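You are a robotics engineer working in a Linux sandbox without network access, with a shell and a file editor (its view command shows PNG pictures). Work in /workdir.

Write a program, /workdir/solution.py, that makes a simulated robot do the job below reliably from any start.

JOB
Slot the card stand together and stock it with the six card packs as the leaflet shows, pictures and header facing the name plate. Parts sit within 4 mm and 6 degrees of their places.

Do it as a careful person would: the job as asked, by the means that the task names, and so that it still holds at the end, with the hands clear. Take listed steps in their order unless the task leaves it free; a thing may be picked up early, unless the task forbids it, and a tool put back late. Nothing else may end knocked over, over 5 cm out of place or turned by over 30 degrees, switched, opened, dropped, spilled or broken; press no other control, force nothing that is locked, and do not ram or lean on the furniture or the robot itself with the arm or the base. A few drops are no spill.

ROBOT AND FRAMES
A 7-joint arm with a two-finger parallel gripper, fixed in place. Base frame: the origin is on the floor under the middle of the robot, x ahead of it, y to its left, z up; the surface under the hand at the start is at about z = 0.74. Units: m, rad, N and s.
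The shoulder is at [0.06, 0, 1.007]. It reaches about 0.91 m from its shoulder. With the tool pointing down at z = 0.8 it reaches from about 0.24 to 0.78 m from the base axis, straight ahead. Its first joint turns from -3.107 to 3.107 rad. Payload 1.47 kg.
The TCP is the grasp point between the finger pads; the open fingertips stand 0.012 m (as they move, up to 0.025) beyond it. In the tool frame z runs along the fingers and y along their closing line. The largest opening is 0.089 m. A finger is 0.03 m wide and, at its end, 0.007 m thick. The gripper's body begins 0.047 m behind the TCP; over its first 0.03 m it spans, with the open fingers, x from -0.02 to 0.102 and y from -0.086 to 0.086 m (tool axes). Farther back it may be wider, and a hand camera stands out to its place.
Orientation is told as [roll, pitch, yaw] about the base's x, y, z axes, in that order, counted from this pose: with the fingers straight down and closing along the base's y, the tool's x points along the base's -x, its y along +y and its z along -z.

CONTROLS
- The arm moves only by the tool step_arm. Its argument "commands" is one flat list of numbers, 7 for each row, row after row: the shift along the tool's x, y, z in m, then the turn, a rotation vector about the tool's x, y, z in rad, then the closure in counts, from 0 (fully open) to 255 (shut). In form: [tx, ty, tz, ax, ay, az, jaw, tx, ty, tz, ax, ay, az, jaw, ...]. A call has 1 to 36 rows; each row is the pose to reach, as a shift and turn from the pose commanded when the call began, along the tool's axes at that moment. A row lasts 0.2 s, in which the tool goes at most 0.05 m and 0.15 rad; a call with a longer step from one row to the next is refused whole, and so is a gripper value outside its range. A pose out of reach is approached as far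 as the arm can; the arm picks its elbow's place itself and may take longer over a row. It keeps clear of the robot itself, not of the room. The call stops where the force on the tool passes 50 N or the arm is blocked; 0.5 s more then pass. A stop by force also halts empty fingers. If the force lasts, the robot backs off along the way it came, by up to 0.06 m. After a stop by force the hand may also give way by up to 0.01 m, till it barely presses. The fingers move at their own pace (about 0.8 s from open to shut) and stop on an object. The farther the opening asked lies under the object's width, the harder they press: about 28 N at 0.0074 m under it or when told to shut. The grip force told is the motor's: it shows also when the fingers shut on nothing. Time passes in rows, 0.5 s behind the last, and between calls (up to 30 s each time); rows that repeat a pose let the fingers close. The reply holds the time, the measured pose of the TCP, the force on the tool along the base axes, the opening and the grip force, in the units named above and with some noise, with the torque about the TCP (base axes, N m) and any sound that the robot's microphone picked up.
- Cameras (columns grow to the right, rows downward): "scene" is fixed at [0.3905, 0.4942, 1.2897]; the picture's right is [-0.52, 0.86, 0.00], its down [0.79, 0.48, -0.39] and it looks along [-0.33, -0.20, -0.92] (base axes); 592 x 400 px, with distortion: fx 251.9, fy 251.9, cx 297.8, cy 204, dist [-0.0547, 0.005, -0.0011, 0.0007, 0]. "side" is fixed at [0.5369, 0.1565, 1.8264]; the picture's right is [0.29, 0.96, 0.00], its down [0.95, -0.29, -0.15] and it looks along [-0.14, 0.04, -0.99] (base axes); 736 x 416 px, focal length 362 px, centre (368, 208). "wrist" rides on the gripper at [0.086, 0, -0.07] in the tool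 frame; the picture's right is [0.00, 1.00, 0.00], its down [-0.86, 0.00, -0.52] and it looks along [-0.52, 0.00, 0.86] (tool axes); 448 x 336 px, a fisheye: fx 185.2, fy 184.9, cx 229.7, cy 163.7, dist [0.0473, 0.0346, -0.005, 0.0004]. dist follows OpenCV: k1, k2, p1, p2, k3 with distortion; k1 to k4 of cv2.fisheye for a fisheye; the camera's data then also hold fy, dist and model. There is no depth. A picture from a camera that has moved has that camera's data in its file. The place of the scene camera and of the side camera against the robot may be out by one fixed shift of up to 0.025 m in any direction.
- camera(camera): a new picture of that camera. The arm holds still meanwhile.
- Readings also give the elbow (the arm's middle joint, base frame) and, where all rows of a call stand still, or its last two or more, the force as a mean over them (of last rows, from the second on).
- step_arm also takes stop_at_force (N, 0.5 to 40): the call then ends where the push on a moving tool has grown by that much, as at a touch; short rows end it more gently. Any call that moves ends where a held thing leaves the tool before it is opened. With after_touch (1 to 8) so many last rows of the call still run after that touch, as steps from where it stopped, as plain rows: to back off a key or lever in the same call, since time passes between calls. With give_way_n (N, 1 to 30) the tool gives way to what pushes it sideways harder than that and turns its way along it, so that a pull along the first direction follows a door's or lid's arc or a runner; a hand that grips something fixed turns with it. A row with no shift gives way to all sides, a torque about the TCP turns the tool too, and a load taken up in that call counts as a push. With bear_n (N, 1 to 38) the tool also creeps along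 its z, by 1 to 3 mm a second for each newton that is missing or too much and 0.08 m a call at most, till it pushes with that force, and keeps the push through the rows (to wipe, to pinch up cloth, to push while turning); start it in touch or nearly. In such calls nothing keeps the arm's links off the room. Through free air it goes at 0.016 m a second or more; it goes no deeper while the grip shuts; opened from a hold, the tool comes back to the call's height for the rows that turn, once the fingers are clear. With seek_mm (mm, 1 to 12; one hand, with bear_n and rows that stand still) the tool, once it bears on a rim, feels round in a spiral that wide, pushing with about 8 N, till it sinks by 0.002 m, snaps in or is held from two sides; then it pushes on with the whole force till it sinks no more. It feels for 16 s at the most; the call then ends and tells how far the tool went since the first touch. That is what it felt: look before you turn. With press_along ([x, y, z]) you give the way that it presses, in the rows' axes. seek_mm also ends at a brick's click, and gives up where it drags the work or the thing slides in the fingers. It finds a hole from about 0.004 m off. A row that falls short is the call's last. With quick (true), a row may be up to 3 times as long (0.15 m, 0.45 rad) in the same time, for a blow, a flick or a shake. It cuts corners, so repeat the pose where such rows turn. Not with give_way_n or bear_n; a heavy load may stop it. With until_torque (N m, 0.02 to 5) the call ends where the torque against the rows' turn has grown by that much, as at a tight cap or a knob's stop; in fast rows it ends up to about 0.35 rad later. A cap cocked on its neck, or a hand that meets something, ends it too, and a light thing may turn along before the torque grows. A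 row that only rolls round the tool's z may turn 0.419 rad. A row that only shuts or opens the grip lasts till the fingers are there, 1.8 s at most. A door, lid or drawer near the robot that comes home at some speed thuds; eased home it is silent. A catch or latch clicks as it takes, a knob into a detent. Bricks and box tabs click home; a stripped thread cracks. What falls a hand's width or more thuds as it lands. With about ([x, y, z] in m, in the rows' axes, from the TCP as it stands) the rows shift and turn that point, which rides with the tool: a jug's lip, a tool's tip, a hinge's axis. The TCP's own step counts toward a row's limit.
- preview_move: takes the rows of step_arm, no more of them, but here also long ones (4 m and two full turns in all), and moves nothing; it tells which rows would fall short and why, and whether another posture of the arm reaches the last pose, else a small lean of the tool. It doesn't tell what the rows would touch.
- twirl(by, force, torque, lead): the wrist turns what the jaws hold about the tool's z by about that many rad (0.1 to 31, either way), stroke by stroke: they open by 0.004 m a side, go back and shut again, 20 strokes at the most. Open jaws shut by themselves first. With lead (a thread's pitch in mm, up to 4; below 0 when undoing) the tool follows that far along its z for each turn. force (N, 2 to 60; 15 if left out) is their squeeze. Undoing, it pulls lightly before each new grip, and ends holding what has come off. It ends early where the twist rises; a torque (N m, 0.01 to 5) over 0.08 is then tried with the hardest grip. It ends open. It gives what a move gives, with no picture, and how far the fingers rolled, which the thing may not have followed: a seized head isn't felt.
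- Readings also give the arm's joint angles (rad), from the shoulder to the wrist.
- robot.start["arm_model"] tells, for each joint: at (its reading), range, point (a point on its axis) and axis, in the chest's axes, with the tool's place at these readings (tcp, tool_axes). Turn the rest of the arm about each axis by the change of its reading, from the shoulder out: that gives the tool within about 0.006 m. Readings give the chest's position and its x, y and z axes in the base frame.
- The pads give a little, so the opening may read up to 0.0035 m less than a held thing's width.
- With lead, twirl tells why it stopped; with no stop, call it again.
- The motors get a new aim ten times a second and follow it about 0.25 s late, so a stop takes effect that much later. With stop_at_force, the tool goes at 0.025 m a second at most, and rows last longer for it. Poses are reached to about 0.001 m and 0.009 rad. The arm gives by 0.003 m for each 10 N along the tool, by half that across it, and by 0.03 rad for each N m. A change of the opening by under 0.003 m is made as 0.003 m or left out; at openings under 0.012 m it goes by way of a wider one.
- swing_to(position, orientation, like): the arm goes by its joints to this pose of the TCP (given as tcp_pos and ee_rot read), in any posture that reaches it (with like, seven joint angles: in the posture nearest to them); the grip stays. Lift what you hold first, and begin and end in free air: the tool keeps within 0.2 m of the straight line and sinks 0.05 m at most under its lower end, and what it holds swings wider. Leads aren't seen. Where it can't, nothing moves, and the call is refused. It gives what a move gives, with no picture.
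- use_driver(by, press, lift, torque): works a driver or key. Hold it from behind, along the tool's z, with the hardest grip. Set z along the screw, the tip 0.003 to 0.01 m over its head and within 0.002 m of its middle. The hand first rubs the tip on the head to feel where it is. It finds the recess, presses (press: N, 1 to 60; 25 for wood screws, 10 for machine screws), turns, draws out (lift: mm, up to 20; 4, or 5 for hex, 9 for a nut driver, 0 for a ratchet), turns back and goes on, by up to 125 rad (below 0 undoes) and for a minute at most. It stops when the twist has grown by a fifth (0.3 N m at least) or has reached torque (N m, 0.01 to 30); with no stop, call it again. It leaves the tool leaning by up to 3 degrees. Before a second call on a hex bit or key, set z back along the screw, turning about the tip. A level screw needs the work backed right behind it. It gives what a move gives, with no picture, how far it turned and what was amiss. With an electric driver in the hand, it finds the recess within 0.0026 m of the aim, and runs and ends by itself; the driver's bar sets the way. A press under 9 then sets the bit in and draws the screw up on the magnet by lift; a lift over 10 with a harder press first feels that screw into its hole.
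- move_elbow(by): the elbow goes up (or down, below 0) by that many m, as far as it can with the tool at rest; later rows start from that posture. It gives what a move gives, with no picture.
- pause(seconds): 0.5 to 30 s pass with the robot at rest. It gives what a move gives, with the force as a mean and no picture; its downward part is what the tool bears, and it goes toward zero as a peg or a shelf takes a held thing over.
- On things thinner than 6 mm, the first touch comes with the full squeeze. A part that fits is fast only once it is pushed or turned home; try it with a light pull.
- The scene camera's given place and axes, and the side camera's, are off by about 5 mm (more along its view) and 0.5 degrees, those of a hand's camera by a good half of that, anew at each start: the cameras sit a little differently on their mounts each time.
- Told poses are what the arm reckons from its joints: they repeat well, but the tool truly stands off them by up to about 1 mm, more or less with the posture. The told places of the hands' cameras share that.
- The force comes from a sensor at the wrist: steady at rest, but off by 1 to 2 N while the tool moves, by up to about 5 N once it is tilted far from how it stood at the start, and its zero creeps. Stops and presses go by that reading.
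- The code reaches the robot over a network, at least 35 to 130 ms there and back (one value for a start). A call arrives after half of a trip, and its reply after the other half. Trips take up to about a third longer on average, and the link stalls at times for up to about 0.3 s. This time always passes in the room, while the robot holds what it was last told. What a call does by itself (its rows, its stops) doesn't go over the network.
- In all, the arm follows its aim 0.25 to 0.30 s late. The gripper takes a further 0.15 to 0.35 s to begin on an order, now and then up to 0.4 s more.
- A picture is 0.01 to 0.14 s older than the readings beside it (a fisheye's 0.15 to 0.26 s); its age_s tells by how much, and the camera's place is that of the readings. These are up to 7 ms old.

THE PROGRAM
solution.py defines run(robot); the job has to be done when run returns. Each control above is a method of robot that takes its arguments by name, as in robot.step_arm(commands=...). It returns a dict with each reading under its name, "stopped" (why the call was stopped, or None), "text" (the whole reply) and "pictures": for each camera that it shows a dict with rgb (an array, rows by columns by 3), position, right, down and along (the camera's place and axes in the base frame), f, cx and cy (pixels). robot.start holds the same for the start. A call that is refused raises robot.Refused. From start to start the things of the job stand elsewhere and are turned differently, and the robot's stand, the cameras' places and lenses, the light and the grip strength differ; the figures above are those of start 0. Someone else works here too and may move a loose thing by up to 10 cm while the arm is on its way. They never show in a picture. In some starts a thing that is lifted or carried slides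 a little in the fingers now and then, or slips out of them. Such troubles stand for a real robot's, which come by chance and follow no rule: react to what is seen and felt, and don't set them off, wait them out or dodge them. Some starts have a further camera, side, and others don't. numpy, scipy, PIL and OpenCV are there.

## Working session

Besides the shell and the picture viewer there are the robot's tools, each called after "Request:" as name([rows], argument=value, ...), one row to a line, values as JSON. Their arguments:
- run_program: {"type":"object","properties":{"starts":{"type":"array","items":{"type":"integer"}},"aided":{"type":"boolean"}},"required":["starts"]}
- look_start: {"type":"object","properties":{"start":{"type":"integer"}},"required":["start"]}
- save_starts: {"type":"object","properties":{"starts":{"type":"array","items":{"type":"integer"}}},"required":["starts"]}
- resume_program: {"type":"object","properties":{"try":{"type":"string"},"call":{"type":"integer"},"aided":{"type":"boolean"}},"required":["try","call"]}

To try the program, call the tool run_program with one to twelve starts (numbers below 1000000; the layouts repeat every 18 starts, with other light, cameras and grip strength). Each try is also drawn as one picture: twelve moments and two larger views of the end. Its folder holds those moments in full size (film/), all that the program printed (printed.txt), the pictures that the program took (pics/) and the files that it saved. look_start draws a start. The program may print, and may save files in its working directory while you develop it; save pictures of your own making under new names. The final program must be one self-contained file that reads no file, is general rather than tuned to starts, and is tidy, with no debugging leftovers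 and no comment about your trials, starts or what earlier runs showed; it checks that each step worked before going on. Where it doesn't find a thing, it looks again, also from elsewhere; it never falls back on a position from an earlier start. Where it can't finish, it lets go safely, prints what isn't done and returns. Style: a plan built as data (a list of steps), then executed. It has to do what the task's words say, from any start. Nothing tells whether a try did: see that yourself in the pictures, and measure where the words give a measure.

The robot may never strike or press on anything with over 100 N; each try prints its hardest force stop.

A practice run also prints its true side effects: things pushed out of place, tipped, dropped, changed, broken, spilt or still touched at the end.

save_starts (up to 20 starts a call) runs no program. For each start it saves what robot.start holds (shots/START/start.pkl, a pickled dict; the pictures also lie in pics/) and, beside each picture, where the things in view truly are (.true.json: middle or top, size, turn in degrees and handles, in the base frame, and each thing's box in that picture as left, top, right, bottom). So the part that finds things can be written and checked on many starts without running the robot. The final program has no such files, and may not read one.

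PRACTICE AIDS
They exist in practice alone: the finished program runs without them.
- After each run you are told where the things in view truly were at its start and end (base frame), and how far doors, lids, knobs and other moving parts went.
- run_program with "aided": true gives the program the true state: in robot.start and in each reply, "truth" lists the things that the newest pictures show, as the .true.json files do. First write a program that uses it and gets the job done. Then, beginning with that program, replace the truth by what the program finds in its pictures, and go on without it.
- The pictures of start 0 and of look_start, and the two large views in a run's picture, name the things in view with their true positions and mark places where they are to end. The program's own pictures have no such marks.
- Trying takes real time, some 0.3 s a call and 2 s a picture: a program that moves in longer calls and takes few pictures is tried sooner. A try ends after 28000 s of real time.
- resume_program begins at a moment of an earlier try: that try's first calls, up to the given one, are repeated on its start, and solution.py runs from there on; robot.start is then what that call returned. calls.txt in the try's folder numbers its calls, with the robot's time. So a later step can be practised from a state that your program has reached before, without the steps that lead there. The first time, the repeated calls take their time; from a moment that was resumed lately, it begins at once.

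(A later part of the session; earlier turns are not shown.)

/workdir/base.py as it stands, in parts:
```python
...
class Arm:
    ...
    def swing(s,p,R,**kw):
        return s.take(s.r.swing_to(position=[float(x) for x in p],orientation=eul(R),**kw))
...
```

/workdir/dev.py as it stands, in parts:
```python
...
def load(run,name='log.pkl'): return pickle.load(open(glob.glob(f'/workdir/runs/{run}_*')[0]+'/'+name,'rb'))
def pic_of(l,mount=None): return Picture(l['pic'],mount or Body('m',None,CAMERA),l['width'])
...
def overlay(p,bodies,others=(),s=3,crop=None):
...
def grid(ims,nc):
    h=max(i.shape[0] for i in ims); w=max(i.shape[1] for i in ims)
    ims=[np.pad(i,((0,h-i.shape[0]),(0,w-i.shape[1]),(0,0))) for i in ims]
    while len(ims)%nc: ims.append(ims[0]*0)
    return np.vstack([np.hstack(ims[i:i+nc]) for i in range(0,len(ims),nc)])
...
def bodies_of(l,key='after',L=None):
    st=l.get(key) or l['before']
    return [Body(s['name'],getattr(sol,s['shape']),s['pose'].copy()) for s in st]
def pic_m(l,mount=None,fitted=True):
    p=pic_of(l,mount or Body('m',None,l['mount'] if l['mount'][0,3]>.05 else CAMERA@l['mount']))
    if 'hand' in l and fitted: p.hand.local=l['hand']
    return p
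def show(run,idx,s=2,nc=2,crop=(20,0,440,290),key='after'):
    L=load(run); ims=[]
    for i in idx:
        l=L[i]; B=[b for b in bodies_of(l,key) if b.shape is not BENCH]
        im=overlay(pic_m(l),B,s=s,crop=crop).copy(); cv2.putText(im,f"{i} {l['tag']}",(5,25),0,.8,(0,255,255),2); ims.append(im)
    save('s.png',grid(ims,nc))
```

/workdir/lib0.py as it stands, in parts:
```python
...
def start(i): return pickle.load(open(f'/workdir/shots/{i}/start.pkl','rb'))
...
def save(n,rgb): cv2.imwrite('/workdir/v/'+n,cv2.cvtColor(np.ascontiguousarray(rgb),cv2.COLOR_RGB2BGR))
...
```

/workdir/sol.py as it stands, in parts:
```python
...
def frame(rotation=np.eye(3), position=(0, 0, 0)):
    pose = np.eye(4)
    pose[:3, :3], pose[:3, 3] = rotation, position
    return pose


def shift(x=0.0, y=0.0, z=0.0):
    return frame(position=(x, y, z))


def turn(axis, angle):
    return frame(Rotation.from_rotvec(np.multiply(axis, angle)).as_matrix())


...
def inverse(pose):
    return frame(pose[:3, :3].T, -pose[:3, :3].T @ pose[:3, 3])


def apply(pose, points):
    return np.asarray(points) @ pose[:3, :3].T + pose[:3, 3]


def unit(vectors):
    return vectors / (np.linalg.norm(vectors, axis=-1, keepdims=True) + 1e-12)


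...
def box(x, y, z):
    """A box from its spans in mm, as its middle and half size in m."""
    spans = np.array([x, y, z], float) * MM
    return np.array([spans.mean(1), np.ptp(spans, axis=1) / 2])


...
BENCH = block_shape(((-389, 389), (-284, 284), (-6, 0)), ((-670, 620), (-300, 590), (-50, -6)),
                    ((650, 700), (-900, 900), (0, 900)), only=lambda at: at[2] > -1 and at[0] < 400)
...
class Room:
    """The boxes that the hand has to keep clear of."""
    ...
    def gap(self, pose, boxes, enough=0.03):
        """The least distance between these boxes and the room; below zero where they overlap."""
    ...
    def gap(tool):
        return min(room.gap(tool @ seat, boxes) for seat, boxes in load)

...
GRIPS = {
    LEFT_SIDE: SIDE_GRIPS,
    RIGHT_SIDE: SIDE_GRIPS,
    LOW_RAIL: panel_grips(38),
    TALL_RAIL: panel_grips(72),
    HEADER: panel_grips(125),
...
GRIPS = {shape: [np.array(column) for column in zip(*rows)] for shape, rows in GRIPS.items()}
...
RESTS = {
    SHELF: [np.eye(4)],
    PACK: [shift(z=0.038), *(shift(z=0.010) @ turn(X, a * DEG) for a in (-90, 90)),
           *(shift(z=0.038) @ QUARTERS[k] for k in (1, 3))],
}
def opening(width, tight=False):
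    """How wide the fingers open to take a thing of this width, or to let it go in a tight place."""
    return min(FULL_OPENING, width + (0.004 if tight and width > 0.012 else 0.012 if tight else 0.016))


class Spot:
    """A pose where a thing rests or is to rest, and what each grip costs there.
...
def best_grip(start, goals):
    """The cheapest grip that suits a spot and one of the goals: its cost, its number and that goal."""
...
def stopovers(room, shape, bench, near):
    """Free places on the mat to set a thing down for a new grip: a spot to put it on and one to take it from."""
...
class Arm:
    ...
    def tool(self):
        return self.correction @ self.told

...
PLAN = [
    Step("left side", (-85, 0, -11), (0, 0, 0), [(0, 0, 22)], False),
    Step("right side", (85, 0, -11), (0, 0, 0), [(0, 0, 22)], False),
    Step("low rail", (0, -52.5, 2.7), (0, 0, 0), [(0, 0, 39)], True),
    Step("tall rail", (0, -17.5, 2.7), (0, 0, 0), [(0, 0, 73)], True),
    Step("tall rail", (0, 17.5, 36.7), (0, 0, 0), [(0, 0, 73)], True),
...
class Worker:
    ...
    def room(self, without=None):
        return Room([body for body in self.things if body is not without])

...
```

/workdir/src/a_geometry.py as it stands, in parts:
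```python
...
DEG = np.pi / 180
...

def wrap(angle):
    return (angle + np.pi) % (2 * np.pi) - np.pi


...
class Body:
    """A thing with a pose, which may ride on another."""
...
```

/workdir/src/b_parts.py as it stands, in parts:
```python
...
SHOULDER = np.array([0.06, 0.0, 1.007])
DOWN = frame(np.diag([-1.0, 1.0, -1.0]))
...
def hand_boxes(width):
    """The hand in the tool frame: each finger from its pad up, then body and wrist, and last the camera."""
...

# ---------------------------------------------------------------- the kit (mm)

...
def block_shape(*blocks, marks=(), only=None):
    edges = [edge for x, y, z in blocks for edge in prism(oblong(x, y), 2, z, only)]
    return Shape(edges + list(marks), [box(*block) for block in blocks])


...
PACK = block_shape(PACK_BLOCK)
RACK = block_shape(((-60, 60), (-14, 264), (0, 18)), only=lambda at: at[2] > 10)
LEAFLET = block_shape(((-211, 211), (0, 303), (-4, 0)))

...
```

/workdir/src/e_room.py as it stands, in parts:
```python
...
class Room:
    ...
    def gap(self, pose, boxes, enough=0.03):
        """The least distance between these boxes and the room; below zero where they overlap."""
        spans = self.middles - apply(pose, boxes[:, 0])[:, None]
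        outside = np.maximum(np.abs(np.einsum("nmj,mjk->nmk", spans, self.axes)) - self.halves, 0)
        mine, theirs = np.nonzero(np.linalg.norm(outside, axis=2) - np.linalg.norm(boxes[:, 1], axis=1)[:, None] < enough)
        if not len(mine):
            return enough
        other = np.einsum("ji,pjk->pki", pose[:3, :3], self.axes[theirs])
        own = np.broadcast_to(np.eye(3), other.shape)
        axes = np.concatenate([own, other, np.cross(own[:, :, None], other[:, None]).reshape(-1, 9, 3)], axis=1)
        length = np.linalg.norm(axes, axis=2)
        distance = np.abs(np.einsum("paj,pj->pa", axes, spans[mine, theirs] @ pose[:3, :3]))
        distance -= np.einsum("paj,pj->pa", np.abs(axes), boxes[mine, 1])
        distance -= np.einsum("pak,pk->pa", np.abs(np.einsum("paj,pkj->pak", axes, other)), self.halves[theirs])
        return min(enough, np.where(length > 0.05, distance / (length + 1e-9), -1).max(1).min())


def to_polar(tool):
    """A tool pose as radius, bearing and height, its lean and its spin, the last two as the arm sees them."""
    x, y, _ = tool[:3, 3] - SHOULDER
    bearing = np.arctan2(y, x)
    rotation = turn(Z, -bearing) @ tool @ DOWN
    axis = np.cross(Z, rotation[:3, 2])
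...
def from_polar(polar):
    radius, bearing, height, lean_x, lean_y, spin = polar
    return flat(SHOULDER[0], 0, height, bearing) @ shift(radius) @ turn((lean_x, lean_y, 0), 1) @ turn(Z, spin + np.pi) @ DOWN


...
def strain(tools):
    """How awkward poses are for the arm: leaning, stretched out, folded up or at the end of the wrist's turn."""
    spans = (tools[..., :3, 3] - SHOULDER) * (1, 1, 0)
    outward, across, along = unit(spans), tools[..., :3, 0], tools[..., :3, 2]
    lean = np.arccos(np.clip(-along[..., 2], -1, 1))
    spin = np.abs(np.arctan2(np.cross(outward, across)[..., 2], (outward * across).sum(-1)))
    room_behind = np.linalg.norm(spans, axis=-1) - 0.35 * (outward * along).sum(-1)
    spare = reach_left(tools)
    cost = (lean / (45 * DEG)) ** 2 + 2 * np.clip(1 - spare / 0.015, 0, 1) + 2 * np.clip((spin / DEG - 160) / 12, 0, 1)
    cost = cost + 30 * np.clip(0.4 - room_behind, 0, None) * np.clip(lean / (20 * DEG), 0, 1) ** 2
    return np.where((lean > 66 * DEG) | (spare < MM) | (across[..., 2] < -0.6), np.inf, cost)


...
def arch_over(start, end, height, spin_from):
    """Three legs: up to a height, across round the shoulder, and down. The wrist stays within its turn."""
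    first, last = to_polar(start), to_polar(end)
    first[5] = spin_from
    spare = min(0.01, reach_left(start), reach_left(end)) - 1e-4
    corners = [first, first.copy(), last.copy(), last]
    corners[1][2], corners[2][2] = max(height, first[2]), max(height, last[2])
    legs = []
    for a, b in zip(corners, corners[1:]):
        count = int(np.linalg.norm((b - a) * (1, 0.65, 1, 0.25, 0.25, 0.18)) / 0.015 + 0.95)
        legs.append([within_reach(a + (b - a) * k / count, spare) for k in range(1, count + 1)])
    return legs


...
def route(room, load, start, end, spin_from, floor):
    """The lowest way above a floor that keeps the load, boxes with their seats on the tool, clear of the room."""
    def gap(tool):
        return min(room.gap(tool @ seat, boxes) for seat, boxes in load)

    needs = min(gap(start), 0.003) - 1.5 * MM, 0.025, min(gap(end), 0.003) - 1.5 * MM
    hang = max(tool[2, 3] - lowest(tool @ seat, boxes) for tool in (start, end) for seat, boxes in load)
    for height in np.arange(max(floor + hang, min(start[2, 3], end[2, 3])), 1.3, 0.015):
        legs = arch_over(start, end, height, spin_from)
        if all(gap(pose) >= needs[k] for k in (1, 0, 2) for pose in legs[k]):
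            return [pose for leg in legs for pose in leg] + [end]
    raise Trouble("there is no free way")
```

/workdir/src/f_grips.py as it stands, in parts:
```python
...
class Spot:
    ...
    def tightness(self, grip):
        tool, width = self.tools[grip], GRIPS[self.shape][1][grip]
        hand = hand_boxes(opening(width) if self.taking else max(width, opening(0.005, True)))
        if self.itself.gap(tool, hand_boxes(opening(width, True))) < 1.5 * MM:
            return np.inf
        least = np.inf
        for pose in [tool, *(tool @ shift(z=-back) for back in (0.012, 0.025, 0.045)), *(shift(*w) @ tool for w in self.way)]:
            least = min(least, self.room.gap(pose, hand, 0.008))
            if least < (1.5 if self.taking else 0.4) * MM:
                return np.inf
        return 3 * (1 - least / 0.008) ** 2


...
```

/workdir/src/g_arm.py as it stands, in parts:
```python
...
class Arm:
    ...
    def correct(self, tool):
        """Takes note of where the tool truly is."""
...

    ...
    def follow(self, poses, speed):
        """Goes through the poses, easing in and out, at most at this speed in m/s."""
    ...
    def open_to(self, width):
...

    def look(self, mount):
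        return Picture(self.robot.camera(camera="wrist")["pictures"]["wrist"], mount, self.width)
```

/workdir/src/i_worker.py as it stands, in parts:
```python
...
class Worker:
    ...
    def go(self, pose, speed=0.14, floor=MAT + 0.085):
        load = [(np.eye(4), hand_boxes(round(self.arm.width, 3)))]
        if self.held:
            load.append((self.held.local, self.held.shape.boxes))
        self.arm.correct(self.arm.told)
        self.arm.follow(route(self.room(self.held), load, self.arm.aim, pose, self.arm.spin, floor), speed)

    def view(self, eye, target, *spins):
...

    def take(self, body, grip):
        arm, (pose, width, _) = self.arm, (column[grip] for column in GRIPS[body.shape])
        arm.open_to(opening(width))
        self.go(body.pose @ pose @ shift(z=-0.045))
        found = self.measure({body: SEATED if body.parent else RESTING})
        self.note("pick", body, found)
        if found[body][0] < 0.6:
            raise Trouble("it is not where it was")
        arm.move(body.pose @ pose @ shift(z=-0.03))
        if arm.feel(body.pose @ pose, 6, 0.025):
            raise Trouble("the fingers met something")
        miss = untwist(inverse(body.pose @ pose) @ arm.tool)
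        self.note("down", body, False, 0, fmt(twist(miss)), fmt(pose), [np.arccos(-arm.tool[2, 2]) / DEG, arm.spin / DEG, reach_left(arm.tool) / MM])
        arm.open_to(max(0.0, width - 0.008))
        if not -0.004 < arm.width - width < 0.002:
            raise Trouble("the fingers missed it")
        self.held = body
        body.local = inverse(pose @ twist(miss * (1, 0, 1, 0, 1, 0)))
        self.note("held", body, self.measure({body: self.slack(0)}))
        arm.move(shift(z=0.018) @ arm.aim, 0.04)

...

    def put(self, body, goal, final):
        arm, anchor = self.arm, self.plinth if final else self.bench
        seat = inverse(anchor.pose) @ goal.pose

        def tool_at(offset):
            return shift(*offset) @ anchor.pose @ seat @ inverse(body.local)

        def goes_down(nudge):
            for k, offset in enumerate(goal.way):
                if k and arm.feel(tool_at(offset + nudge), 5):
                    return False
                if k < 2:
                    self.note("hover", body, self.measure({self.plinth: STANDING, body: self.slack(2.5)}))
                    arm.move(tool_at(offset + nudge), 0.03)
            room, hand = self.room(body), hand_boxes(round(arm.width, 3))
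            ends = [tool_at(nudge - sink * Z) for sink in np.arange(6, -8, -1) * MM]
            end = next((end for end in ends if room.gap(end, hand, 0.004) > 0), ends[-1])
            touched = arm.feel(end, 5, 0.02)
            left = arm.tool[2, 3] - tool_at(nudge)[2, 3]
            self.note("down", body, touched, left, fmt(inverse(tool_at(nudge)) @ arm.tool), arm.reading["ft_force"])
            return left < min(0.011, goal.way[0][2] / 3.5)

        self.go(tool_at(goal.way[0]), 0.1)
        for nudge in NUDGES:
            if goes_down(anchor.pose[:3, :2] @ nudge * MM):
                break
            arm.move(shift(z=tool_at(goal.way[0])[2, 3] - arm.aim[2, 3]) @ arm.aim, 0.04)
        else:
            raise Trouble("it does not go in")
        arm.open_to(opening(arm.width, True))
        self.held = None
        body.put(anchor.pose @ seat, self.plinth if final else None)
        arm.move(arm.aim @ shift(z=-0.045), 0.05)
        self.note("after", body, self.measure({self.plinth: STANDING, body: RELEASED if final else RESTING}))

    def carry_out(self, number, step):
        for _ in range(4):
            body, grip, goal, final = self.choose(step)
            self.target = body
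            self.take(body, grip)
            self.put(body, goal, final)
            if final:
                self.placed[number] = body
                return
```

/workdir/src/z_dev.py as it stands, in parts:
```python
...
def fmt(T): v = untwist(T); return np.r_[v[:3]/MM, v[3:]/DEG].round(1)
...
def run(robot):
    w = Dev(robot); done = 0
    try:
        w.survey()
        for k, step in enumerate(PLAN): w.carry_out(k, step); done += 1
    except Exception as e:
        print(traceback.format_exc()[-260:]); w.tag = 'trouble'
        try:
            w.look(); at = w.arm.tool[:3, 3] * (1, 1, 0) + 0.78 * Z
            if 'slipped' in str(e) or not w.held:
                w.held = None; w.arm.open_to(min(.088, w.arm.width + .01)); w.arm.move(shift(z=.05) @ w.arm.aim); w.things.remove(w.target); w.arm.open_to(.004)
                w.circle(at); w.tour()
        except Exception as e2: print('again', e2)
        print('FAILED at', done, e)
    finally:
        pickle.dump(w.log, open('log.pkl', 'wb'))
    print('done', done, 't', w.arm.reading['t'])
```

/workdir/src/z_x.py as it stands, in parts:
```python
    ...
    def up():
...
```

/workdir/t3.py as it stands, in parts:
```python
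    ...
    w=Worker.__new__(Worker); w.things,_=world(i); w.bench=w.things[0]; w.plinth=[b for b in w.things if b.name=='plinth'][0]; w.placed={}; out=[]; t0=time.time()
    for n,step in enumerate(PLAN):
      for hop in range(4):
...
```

Request:
resume_program(try="015_start0", call=11, aided=true)

```text
start 0: the program ran to its end; ended at 77 s after 20 calls; force stops 0; side effects: none; picture: runs/016_start0/film.png
truly, at the start (base frame, m): stand plinth middle [0.458, 0.323, 0.755], turned 149.0 degrees; stepped side middle [0.274, 0.508, 0.824], turned -135.0 degrees; stepped side middle [0.318, 0.552, 0.824], turned -135.0 degrees; low rail middle [0.178, 0.411, 0.771], turned -45.0 degrees; tall rail middle [0.21, 0.443, 0.788], turned -45.0 degrees; tall rail middle [0.241, 0.475, 0.788], turned -45.0 degrees; header panel middle [0.354, 0.589, 0.814], turned -45.0 degrees; divided shelf middle [0.675, 0.202, 0.772], turned -45.0 degrees; strawberry card pack middle [0.537, 0.148, 0.784], turned -42.0 degrees; strawberry card pack middle [0.574, 0.021, 0.784], turned -49.0 degrees; divided shelf middle [0.807, 0.273, 0.772], turned 7.0 degrees; sunflower card pack middle [0.665, 0.114, 0.784], turned -42.0 degrees; sunflower card pack middle [0.653, 0.047, 0.784], turned -71.0 degrees; divided shelf middle [0.539, 0.42, 0.772], turned -45.0 degrees; rose card pack middle [0.583, 0.195, 0.784], turned -42.0 degrees; rose card pack middle [0.581, -0.047, 0.784], turned -58.0 degrees
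truly, at the end (base frame, m): stand plinth middle [0.458, 0.323, 0.755], turned 149.0 degrees; stepped side middle [0.274, 0.508, 0.824], turned -135.0 degrees; stepped side middle [0.318, 0.552, 0.824], turned -135.0 degrees; low rail middle [0.178, 0.411, 0.771], turned -45.0 degrees; tall rail middle [0.21, 0.443, 0.788], turned -45.0 degrees; tall rail middle [0.241, 0.475, 0.788], turned -45.0 degrees; header panel middle [0.354, 0.589, 0.814], turned -45.0 degrees; divided shelf middle [0.675, 0.202, 0.772], turned -45.0 degrees; strawberry card pack middle [0.537, 0.148, 0.784], turned -42.0 degrees; strawberry card pack middle [0.574, 0.021, 0.784], turned -49.0 degrees; divided shelf middle [0.807, 0.273, 0.772], turned 7.0 degrees; sunflower card pack middle [0.665, 0.114, 0.784], turned -42.0 degrees; sunflower card pack middle [0.653, 0.047, 0.784], turned -71.0 degrees; divided shelf middle [0.539, 0.42, 0.772], turned -45.0 degrees; rose card pack middle [0.583, 0.195, 0.784], turned -42.0 degrees; rose card pack middle [0.581, -0.047, 0.784], turned -58.0 degrees
ched as far as the arm can: row 1']
 up 28.0 [ 0.76  0.35 -0.39  1.65  0.25  0.85 -0.77] [0.1792, 0.086, 1.2659] [ 0.641  0.445  0.996  0.045 -0.332  0.608] ['out of reach, approached as far as the arm can: row 1']
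moved 33.0 [ 0.78  0.07 -0.08  1.78  0.    1.29 -2.5 ] [0.114, 0.0482, 1.296] [ 0.5    0.701  1.03  -0.    -0.004  2.501] []
 up 33.9 [ 0.77  0.07 -0.08  1.78  0.    1.29 -2.5 ] [0.114, 0.0482, 1.296] [ 0.5    0.701  1.03  -0.    -0.004  2.502] ['out of reach, approached as far as the arm can: row 1']
  still 34.9 [ 0.77  0.07 -0.08  1.78  0.    1.29 -2.5 ] [0.114, 0.0482, 1.296] [ 0.5    0.701  1.03  -0.    -0.004  2.502] []
moved 44.5 [ 0.65  0.07 -0.26  1.78  0.02  1.3   2.48] [0.125, 0.0332, 1.2962] [ 0.5    0.399  1.03  -0.003  0.    -2.498] []
 up 45.4 [ 0.65  0.07 -0.26  1.78  0.02  1.3   2.48] [0.125, 0.0332, 1.2962] [ 0.5    0.399  1.03  -0.003  0.    -2.496] ['out of reach, approached as far as the arm can: row 1']
  still 46.4 [ 0.65  0.07 -0.26  1.78  0.02  1.3   2.48] [0.125, 0.0332, 1.2962] [ 0.5    0.399  1.03  -0.003  0.    -2.496] []
moved 56.2 [ 0.25  0.74  0.32  0.82 -0.21  1.61 -2.82] [0.2831, 0.074, 1.189] [6.500e-01 4.000e-01 1.030e+00 2.000e-03 1.000e-03 2.899e+00] []
 up 57.1 [ 0.25  0.74  0.32  0.82 -0.21  1.61 -2.82] [0.2831, 0.074, 1.189] [6.500e-01 4.000e-01 1.030e+00 2.000e-03 1.000e-03 2.899e+00] ['out of reach, approached as far as the arm can: row 1']
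  still 58.1 [ 0.25  0.74  0.32  0.82 -0.21  1.61 -2.82] [0.2831, 0.074, 1.189] [6.500e-01 4.000e-01 1.030e+00 3.000e-03 1.000e-03 2.899e+00] []
moved 67.9 [ 1.06  0.26 -0.3   1.55  0.07  1.34  2.95] [0.134, 0.0998, 1.2781] [ 5.500e-01  8.000e-01  1.030e+00 -3.000e-03 -2.000e-03 -3.001e+00] []
 up 68.8 [ 1.06  0.26 -0.3   1.55  0.08  1.34  2.95] [0.134, 0.0998, 1.2781] [ 5.500e-01  8.000e-01  1.030e+00 -3.000e-03 -2.000e-03 -3.001e+00] ['out of reach, approached as far as the arm can: row 1']
  still 69.8 [ 1.06  0.26 -0.3   1.55  0.08  1.34  2.95] [0.134, 0.0998, 1.2781] [ 5.500e-01  8.000e-01  1.030e+00 -3.000e-03 -2.000e-03 -3.001e+00] []
moved 75.4 [ 0.94 -0.1  -0.14  1.97 -0.01  1.27  0.01] [0.079, 0.0139, 1.3041] [ 0.45   0.8    1.03   0.003 -0.003 -0.003] []
 up 76.3 [ 0.94 -0.1  -0.14  1.97 -0.01  1.27  0.01] [0.079, 0.0139, 1.3041] [ 0.45   0.8    1.03   0.003 -0.003 -0.005] ['out of reach, approached as far as the arm can: row 1']
  still 77.3 [ 0.94 -0.1  -0.14  1.97 -0.01  1.27  0.01] [0.079, 0.0139, 1.3041] [ 0.45   0.8    1.03   0.003 -0.003 -0.005] []
```

```bash
cd /workdir && cat >> src/b_parts.py <<'E'
E
python3 - <<'E'
def sub(f,a,b,n=1):
    s=open(f).read(); assert a in s,(f,a); open(f,'w').write(s.replace(a,b) if n==0 else s.replace(a,b,n))
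sub('src/b_parts.py','''# ---------------------------------------------------------------- the kit (mm)''','''WRIST_BOXES = np.array([box((-62, 125), (-70, 70), (-60, 55))])
FOREARM_BOXES = np.array([box((-330, 0), (-65, 65), (-62, 62))])
UPPER_ARM, FOREARM = 0.2977, 0.3512


def arm_links(tool):
    """Pose and boxes of the wrist and of the forearm, with the elbow up."""
    axis = tool[:3, 2]
    top = tool[:3, 3] - 0.247 * axis - SHOULDER
    outward = top
    for _ in range(3):
        across = unit(outward - axis * (outward @ axis))
        wrist = top - 0.076 * across
        span, sideways = np.linalg.norm(wrist), unit(np.cross(Z, wrist))
        bend = np.arccos(min(1, (FOREARM ** 2 + span ** 2 - UPPER_ARM ** 2) / (2 * FOREARM * span)))
        forearm, outward = (unit(wrist) * np.cos(a) + np.cross(sideways, unit(wrist)) * np.sin(a) for a in (bend, bend + 0.22))
    return [(frame(np.array([across, np.cross(axis, across), axis]).T, SHOULDER + wrist), WRIST_BOXES),
            (frame(np.array([forearm, sideways, np.cross(forearm, sideways)]).T, SHOULDER + wrist), FOREARM_BOXES)]


# ---------------------------------------------------------------- the kit (mm)''')
E
cat > t11.py <<'E'
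from dev import *
A=start(0)['arm_model']
def fk(q):
    T=np.eye(4); pts=[]; axs=[]
    for k in range(7):
        p=np.array(A['point'][k])+(0,0,1.0068); a=np.array(A['axis'][k]); pts.append(apply(T,p)); axs.append(T[:3,:3]@a)
        T=T@shift(*p)@turn(a,q[k]-A['at'][k])@shift(*-p)
    return np.array(pts),np.array(axs)
if __name__=='__main__':
  for s in (2,4,8):
    L=pickle.load(open(f'runs/015_start{s}/log.pkl','rb'))
    for i,l in enumerate(L[11:],11):
        T=pic_of(l).hand.pose; pts,axs=fk(l['q']); links=arm_links(T); B=bodies_of(l); room=Room(B)
        g=[room.gap(*k,.1) for k in links]
        if min(g)<.04 or i%12==0: print(s,i,l['tag'],'W err',((links[0][0][:3,3]-pts[4])*1000).round(),'f',axs[4].round(2),links[1][0][:3,0].round(2),np.round(g,3))
        if s==2 and i==63:
            h=[b for b in B if b.name=='header'][0]; P=apply(h.pose,h.shape.points)
            e=unit(pts[6]-pts[4]-T[:3,2]*((pts[6]-pts[4])@T[:3,2])); F=frame(np.array([e,np.cross(T[:3,2],e),T[:3,2]]).T,pts[4]); Q=apply(inverse(F),P)
            print('nearest to W',Q[np.linalg.norm(Q,axis=1).argmin()]); d=P-pts[4]; t=d@axs[4]; r=np.linalg.norm(d-t[:,None]*axs[4],axis=1); print('forearm axis',r.min(),t[r.argmin()])
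E
python3 t11.py
```

```text
2 12 held W err [-31.  13.  -0.] f [ 0.14  0.88 -0.45] [ 0.52  0.75 -0.41] [0.1 0.1]
2 24 held W err [-46.  11.   1.] f [-0.08  0.85 -0.52] [ 0.41  0.69 -0.59] [0.1 0.1]
2 36 held W err [-4. 20.  3.] f [ 0.8   0.33 -0.51] [ 0.92  0.16 -0.35] [0.071 0.089]
2 48 hover W err [-1.  2.  0.] f [ 0.6   0.34 -0.73] [ 0.74  0.39 -0.56] [0.1 0.1]
2 60 hover W err [-0.  1.  0.] f [ 0.69  0.47 -0.55] [ 0.78  0.52 -0.35] [0.1 0.1]
2 62 pick W err [-3.  3. -3.] f [ 0.8   0.36 -0.48] [ 0.88  0.37 -0.29] [-0.022 -0.003]
2 63 trouble W err [-3.  2. -3.] f [ 0.85  0.34 -0.39] [ 0.92  0.34 -0.2 ] [-0.014 -0.016]
nearest to W [-0.002 -0.061  0.015]
forearm axis 0.06151742493017144 0.011762063562546835
2 72 trouble W err [-18.  14.   8.] f [ 0.33  0.9  -0.28] [ 0.63  0.76 -0.13] [0.1 0.1]
4 12 held W err [-46.  16.   0.] f [ 0.01  0.97 -0.24] [ 0.55  0.71 -0.44] [0.1 0.1]
4 24 held W err [-8.  5.  0.] f [ 0.29  0.57 -0.77] [ 0.44  0.66 -0.61] [0.1 0.1]
4 36 held W err [-0.  1.  0.] f [ 0.9   0.27 -0.35] [ 0.95  0.27 -0.13] [0.1   0.088]
4 48 trouble W err [-1.  6.  1.] f [ 0.99  0.05 -0.08] [ 0.99 -0.01  0.13] [0.1 0.1]
8 12 held W err [ 4. -4. -0.] f [ 0.51  0.52 -0.69] [ 0.55  0.66 -0.51] [0.1 0.1]
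8 24 held W err [-51.  12.  -0.] f [-0.08  0.83 -0.55] [ 0.43  0.63 -0.65] [0.1 0.1]
8 36 held W err [ -8. -23.  -5.] f [ 0.8  -0.26 -0.54] [ 0.89  0.02 -0.46] [0.1 0.1]
8 48 after W err [ 40. -24.  15.] f [ 0.71  0.51 -0.49] [ 0.42  0.78 -0.45] [0.1 0.1]
8 60 hover W err [  3. -10.  -0.] f [ 0.87  0.31 -0.38] [ 0.87  0.46 -0.18] [0.1 0.1]
8 72 hover W err [ 1. -8.  0.] f [ 0.75  0.13 -0.64] [ 0.85  0.24 -0.46] [0.1 0.1]
8 84 trouble W err [-1.  2. -1.] f [ 0.93 -0.11 -0.36] [ 0.98 -0.14 -0.15] [0.1 0.1]
```

```bash
cd /workdir && python3 - <<'E'
def sub(f,a,b,n=1):
    s=open(f).read(); assert a in s,(f,a); open(f,'w').write(s.replace(a,b) if n==0 else s.replace(a,b,n))
sub('src/e_room.py','''.max(1).min())


def to_polar''','''.max(1).min())

    def arm_gap(self, tool):
        """The same for the wrist and the forearm, less an allowance for the elbow's swing."""
        return min(self.gap(pose, boxes, 0.04) for pose, boxes in arm_links(tool)) - 0.01


def to_polar''')
sub('src/e_room.py','return min(room.gap(tool @ seat, boxes) for seat, boxes in load)','return min(room.arm_gap(tool), *(room.gap(tool @ seat, boxes) for seat, boxes in load))')
sub('src/f_grips.py','''        return 3 * (1 - least''','''        if min(self.room.arm_gap(tool @ shift(z=-back)) for back in (0, 0.045)) < 0.003:
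            return np.inf
        return 3 * (1 - least''')
from dev import *
L=pickle.load(open(f'runs/015_start8/log.pkl','rb'))
for i in range(70,81): print(i,L[i]['tag'],L[i]['width'],[ (t['centre'],t['yaw'],t['tilt']) for t in L[i]['truth'] if 'straw' in t['name']])
show('015_start8'[:-1].replace('_start',''),[],1) if 0 else None
ims=[]
for i in (74,75,76,77,78,79):
    l=L[i]; B=[b for b in bodies_of(l) if b.shape is not BENCH]; im=overlay(pic_m(l),B,s=2,crop=(60,0,400,260)).copy(); cv2.putText(im,f"{i} {l['tag']}",(5,25),0,.8,(0,255,255),2); ims.append(im)
save('s.png',grid(ims,3))
E
(python3 t3.py "range(9)" > /tmp/a.txt &  python3 t3.py "range(9,18)" > /tmp/b.txt; wait); cat /tmp/a.txt /tmp/b.txt | grep -E "FAIL|^2 |^13 |^14 |^7 "
```

```text
70 pick 0.0889 [([0.804, -0.071, 0.784], 42.0, 0), ([0.766, -0.183, 0.753], 75.0, 93)]
71 held 0.0728 [([0.804, -0.071, 0.784], 42.0, 0), ([0.766, -0.183, 0.753], 75.0, 93)]
72 hover 0.0728 [([0.474, 0.096, 0.877], 78.0, 1), ([0.766, -0.183, 0.753], 75.0, 93)]
73 after 0.0767 [([0.476, 0.095, 0.813], 78.0, 0), ([0.766, -0.183, 0.753], 75.0, 93)]
74 pick 0.0889 [([0.476, 0.095, 0.813], 78.0, 0), ([0.766, -0.183, 0.753], 75.0, 93)]
75 held 0.0723 [([0.476, 0.095, 0.813], 78.0, 0), ([0.767, -0.183, 0.753], 75.0, 93)]
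76 hover 0.072 [([0.476, 0.095, 0.813], 78.0, 0), ([0.634, 0.115, 0.813], -15.0, 174)]
77 after 0.0764 [([0.476, 0.095, 0.813], 78.0, 0), ([0.635, 0.114, 0.784], -10.0, 180)]
78 pick 0.0884 [([0.476, 0.095, 0.813], 78.0, 0), ([0.635, 0.114, 0.784], -10.0, 180)]
79 trouble 0.072 [([0.476, 0.095, 0.813], 78.0, 0), ([0.635, 0.114, 0.784], -9.0, 180)]
80 trouble 0.0047 [([0.476, 0.095, 0.813], 78.0, 0), ([0.635, 0.114, 0.784], -9.0, 180)]
2 57s she 15/w4 she 15/w4 she 0/w4 ros 0/w76 ros* 0/w20 ros 0/w76 sun 0/w76 sunflower pack FAIL str 0/w76 str* 0/w76 str* 28/w76 str 0/w76
7 17s she 15/w4 she 0/w4 she* 45/w4 she 0/w4 ros 0/w76 ros 0/w76 sun 0/w76 sun 15/w76 str 0/w76 str* 25/w20 str 0/w76
13 14s she 15/w4 she 0/w4 she 0/w4 ros 0/w76 ros 0/w76 sun 0/w76 sun* 55/w76 sun 0/w76 str 0/w76 str 15/w76
14 6s she 15/w4 she 0/w4 shelf FAIL ros 0/w76 ros 15/w76 sun 0/w76 sun 0/w76 str 0/w76 str 0/w76
17 5s she 15/w4 she 0/w4 shelf FAIL ros 0/w76 ros 15/w76 sun 0/w76 sun 15/w76 str 15/w76 str 15/w76
```

View /workdir/v/s.png

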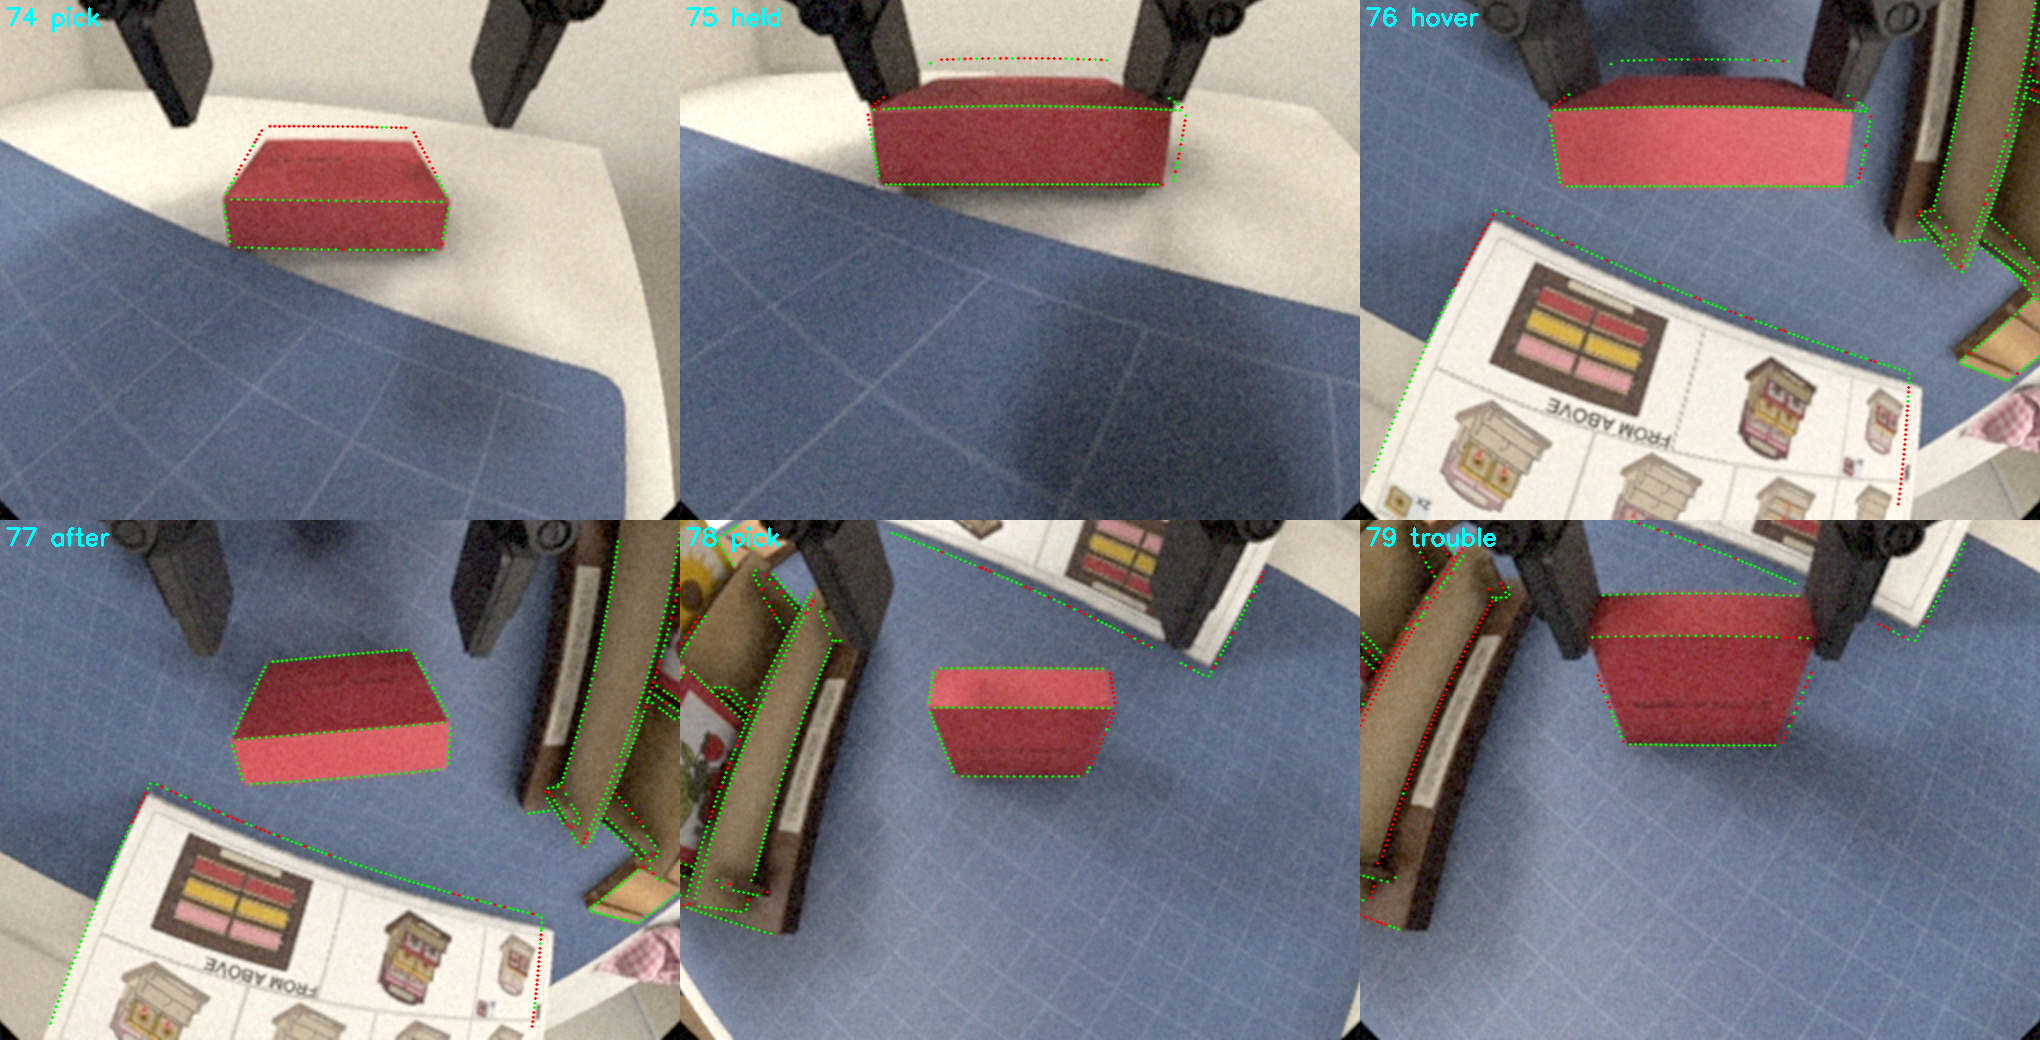

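```bash
cd /workdir && python3 - <<'E'
def sub(f,a,b,n=1):
    s=open(f).read(); assert a in s,(f,a); open(f,'w').write(s.replace(a,b) if n==0 else s.replace(a,b,n))
sub('src/g_arm.py','''    def look(self, mount):''','''    def raise_elbow(self):
        if abs(self.reading["joint angles"][2]) > 0.5:
            self.reading = self.robot.move_elbow(by=0.3)

    def unwind(self):
        """Swings back into the plain posture, high above the bench, if the shoulder has wound itself up."""
        if abs(self.reading["joint angles"][2]) > 1.4:
            polar, spin = to_polar(self.aim), np.clip(self.spin, -2.5, 2.5)
            self.follow(arch_over(self.aim, self.aim, 1.1, self.spin)[0] or [self.aim], 0.14)
            pose = from_polar((0.45, polar[1], 1.12, 0, 0, spin))
            angles = Rotation.from_matrix((pose @ DOWN)[:3, :3]).as_euler("xyz")
            self.reading = self.robot.swing_to(position=pose[:3, 3].tolist(), orientation=angles.tolist(),
                                               like=[float(polar[1]), -0.1, 0, 1.7, 0, 1.5, float(-spin)])
            self.correction, self.aim = np.eye(4), pose

    def look(self, mount):''')
sub('src/e_room.py','''            return [pose for leg in legs for pose in leg] + [end]''','''            return legs''')
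sub('src/i_worker.py','''        self.arm.correct(self.arm.told)
        self.arm.follow(route(self.room(self.held), load, self.arm.aim, pose, self.arm.spin, floor), speed)
''','''        arm = self.arm
        arm.correct(arm.told)
        if not self.held:
            arm.unwind()
        up, across, down = route(self.room(self.held), load, arm.aim, pose, arm.spin, floor)
        if lean_of(pose) > 30 * DEG and down:
            arm.follow([arm.aim, *up, *across], speed)
            arm.raise_elbow()
            up = across = []
        arm.follow([*up, *across, *down, pose], speed)
        arm.raise_elbow()
''')
sub('src/a_geometry.py','''def wrap(angle):''','''def lean_of(tools):
    return np.arccos(np.clip(-tools[..., 2, 2], -1, 1))


def wrap(angle):''')
sub('src/e_room.py','lean = np.arccos(np.clip(-along[..., 2], -1, 1))','lean = lean_of(tools)')
sub('src/i_worker.py','''        arm.open_to(max(0.0, width - 0.008))
        if not -0.004 < arm.width - width < 0.002:''','''        arm.open_to(max(0.0, width - (0.006 if body.shape is PACK else 0.008)))
        if not max(0.0015, width - 0.0052) < arm.width < width + 0.002:''')
sub('src/i_worker.py','def put(self, body, goal, final):','def put(self, body, grip, goal, final):')
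sub('src/i_worker.py','self.put(body, goal, final)','self.put(body, grip, goal, final)')
sub('src/i_worker.py','arm.open_to(opening(arm.width, True))','arm.open_to(opening(GRIPS[body.shape][1][grip], True))')
sub('src/i_worker.py','room, hand = self.room(body), hand_boxes(round(arm.width, 3))','room, hand = self.room(body), hand_boxes(GRIPS[body.shape][1][grip])')
sub('src/i_worker.py','''    def take(self, body, grip):''','''    def loose(self):
        return [body for body in self.things if body.shape in RESTS and body not in self.placed.values()]

    def bulk(self):
        """The room that the finished stand will take up."""
        return Body("stand", STAND, self.plinth.pose)

    def aside(self, body):
        """The grip and the free place by which a part can be set aside."""
        start = Spot(self.room(body), body.shape, body.pose, taking=True)
        stops = stopovers(Room([*start.room.bodies, self.bulk()]), body.shape, self.bench.pose, self.plinth.pose)
        return best_grip(start, [put for put, _ in stops])[1:]

    def screened(self):
        """The loose parts that will be hard to get at once the stand is up."""
        fixed = [body for body in self.things if body not in self.loose()]

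        def effort(body, bodies):
            spot = Spot(Room(bodies), body.shape, body.pose, taking=True)
            return best_grip(spot, [spot])[0] / 2

        return [body for body in self.loose() if effort(body, [*fixed, self.bulk()]) > max(effort(body, fixed) + 1, 3)]

    def take(self, body, grip):''')
sub('src/b_parts.py','LEAFLET = ','STAND = block_shape(((-98, 98), (-65, 65), (0, 133)), ((-98, 98), (50, 55), (133, 196)), ((-82, 82), (25, 50), (133, 154)))\nLEAFLET = ')
sub('src/z_dev.py','''        for k, step in enumerate(PLAN): w.carry_out(k, step); done += 1''','''        for b in w.screened():
            g, goal = w.aside(b); w.target = b; print('aside', b.name, g)
            w.take(b, g); w.put(b, g, goal, False)
        for k, step in enumerate(PLAN): w.carry_out(k, step); done += 1''')
sub('t3.py','    for n,step in enumerate(PLAN):','''    for b in w.screened():
        g,goal=w.aside(b); out.append(f"ASIDE {b.name} {g and int(lean_of(b.pose@GRIPS[b.shape][0][g])/DEG)} {goal and fmt(inverse(w.bench.pose)@goal.pose).round()}")
        if goal: b.put(goal.pose)
    for n,step in enumerate(PLAN):''')
E
(python3 t3.py "range(9)" > /tmp/a.txt &  python3 t3.py "range(9,18)" > /tmp/b.txt; wait); cat /tmp/a.txt /tmp/b.txt | grep -E "FAIL|ASIDE"
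```

```text
0 19s ASIDE shelf 25 [-320.  140.    0.    0.    0.   90.] she 15/w4 she 0/w4 she* 25/w29 she 0/w4 ros 0/w76 ros* 0/w20 ros 0/w76 sun 0/w76 sun 0/w76 str 0/w76 str 0/w76
2 49s ASIDE sunflower pack 55 [ 180. -200.   38.   47.   81.  -47.] she 15/w4 she 15/w4 she 0/w4 ros 0/w76 ros* 0/w20 ros 0/w76 sun 0/w76 sun* 55/w20 sun 0/w76 str 0/w76 str* 0/w76 str* 28/w76 str 0/w76
7 15s ASIDE shelf 45 [ 160. -220.    0.    0.    0.  120.] she 15/w4 she 0/w4 she 15/w4 ros 0/w76 ros 0/w76 sun 0/w76 sun 15/w76 str 0/w76 str* 25/w20 str 0/w76
14 2s ASIDE shelf 61 [-320.  140.    0.    0.    0.   30.] she 15/w4 she 15/w4 she 0/w4 ros 0/w76 ros 15/w76 sun 0/w76 sun 0/w76 str 0/w76 str 0/w76
17 3s ASIDE shelf 45 [-320.  140.    0.    0.    0.  120.] she 15/w4 she 0/w4 she 15/w4 ros 0/w76 ros 15/w76 sun 0/w76 sun 15/w76 str 15/w76 str 15/w76
```

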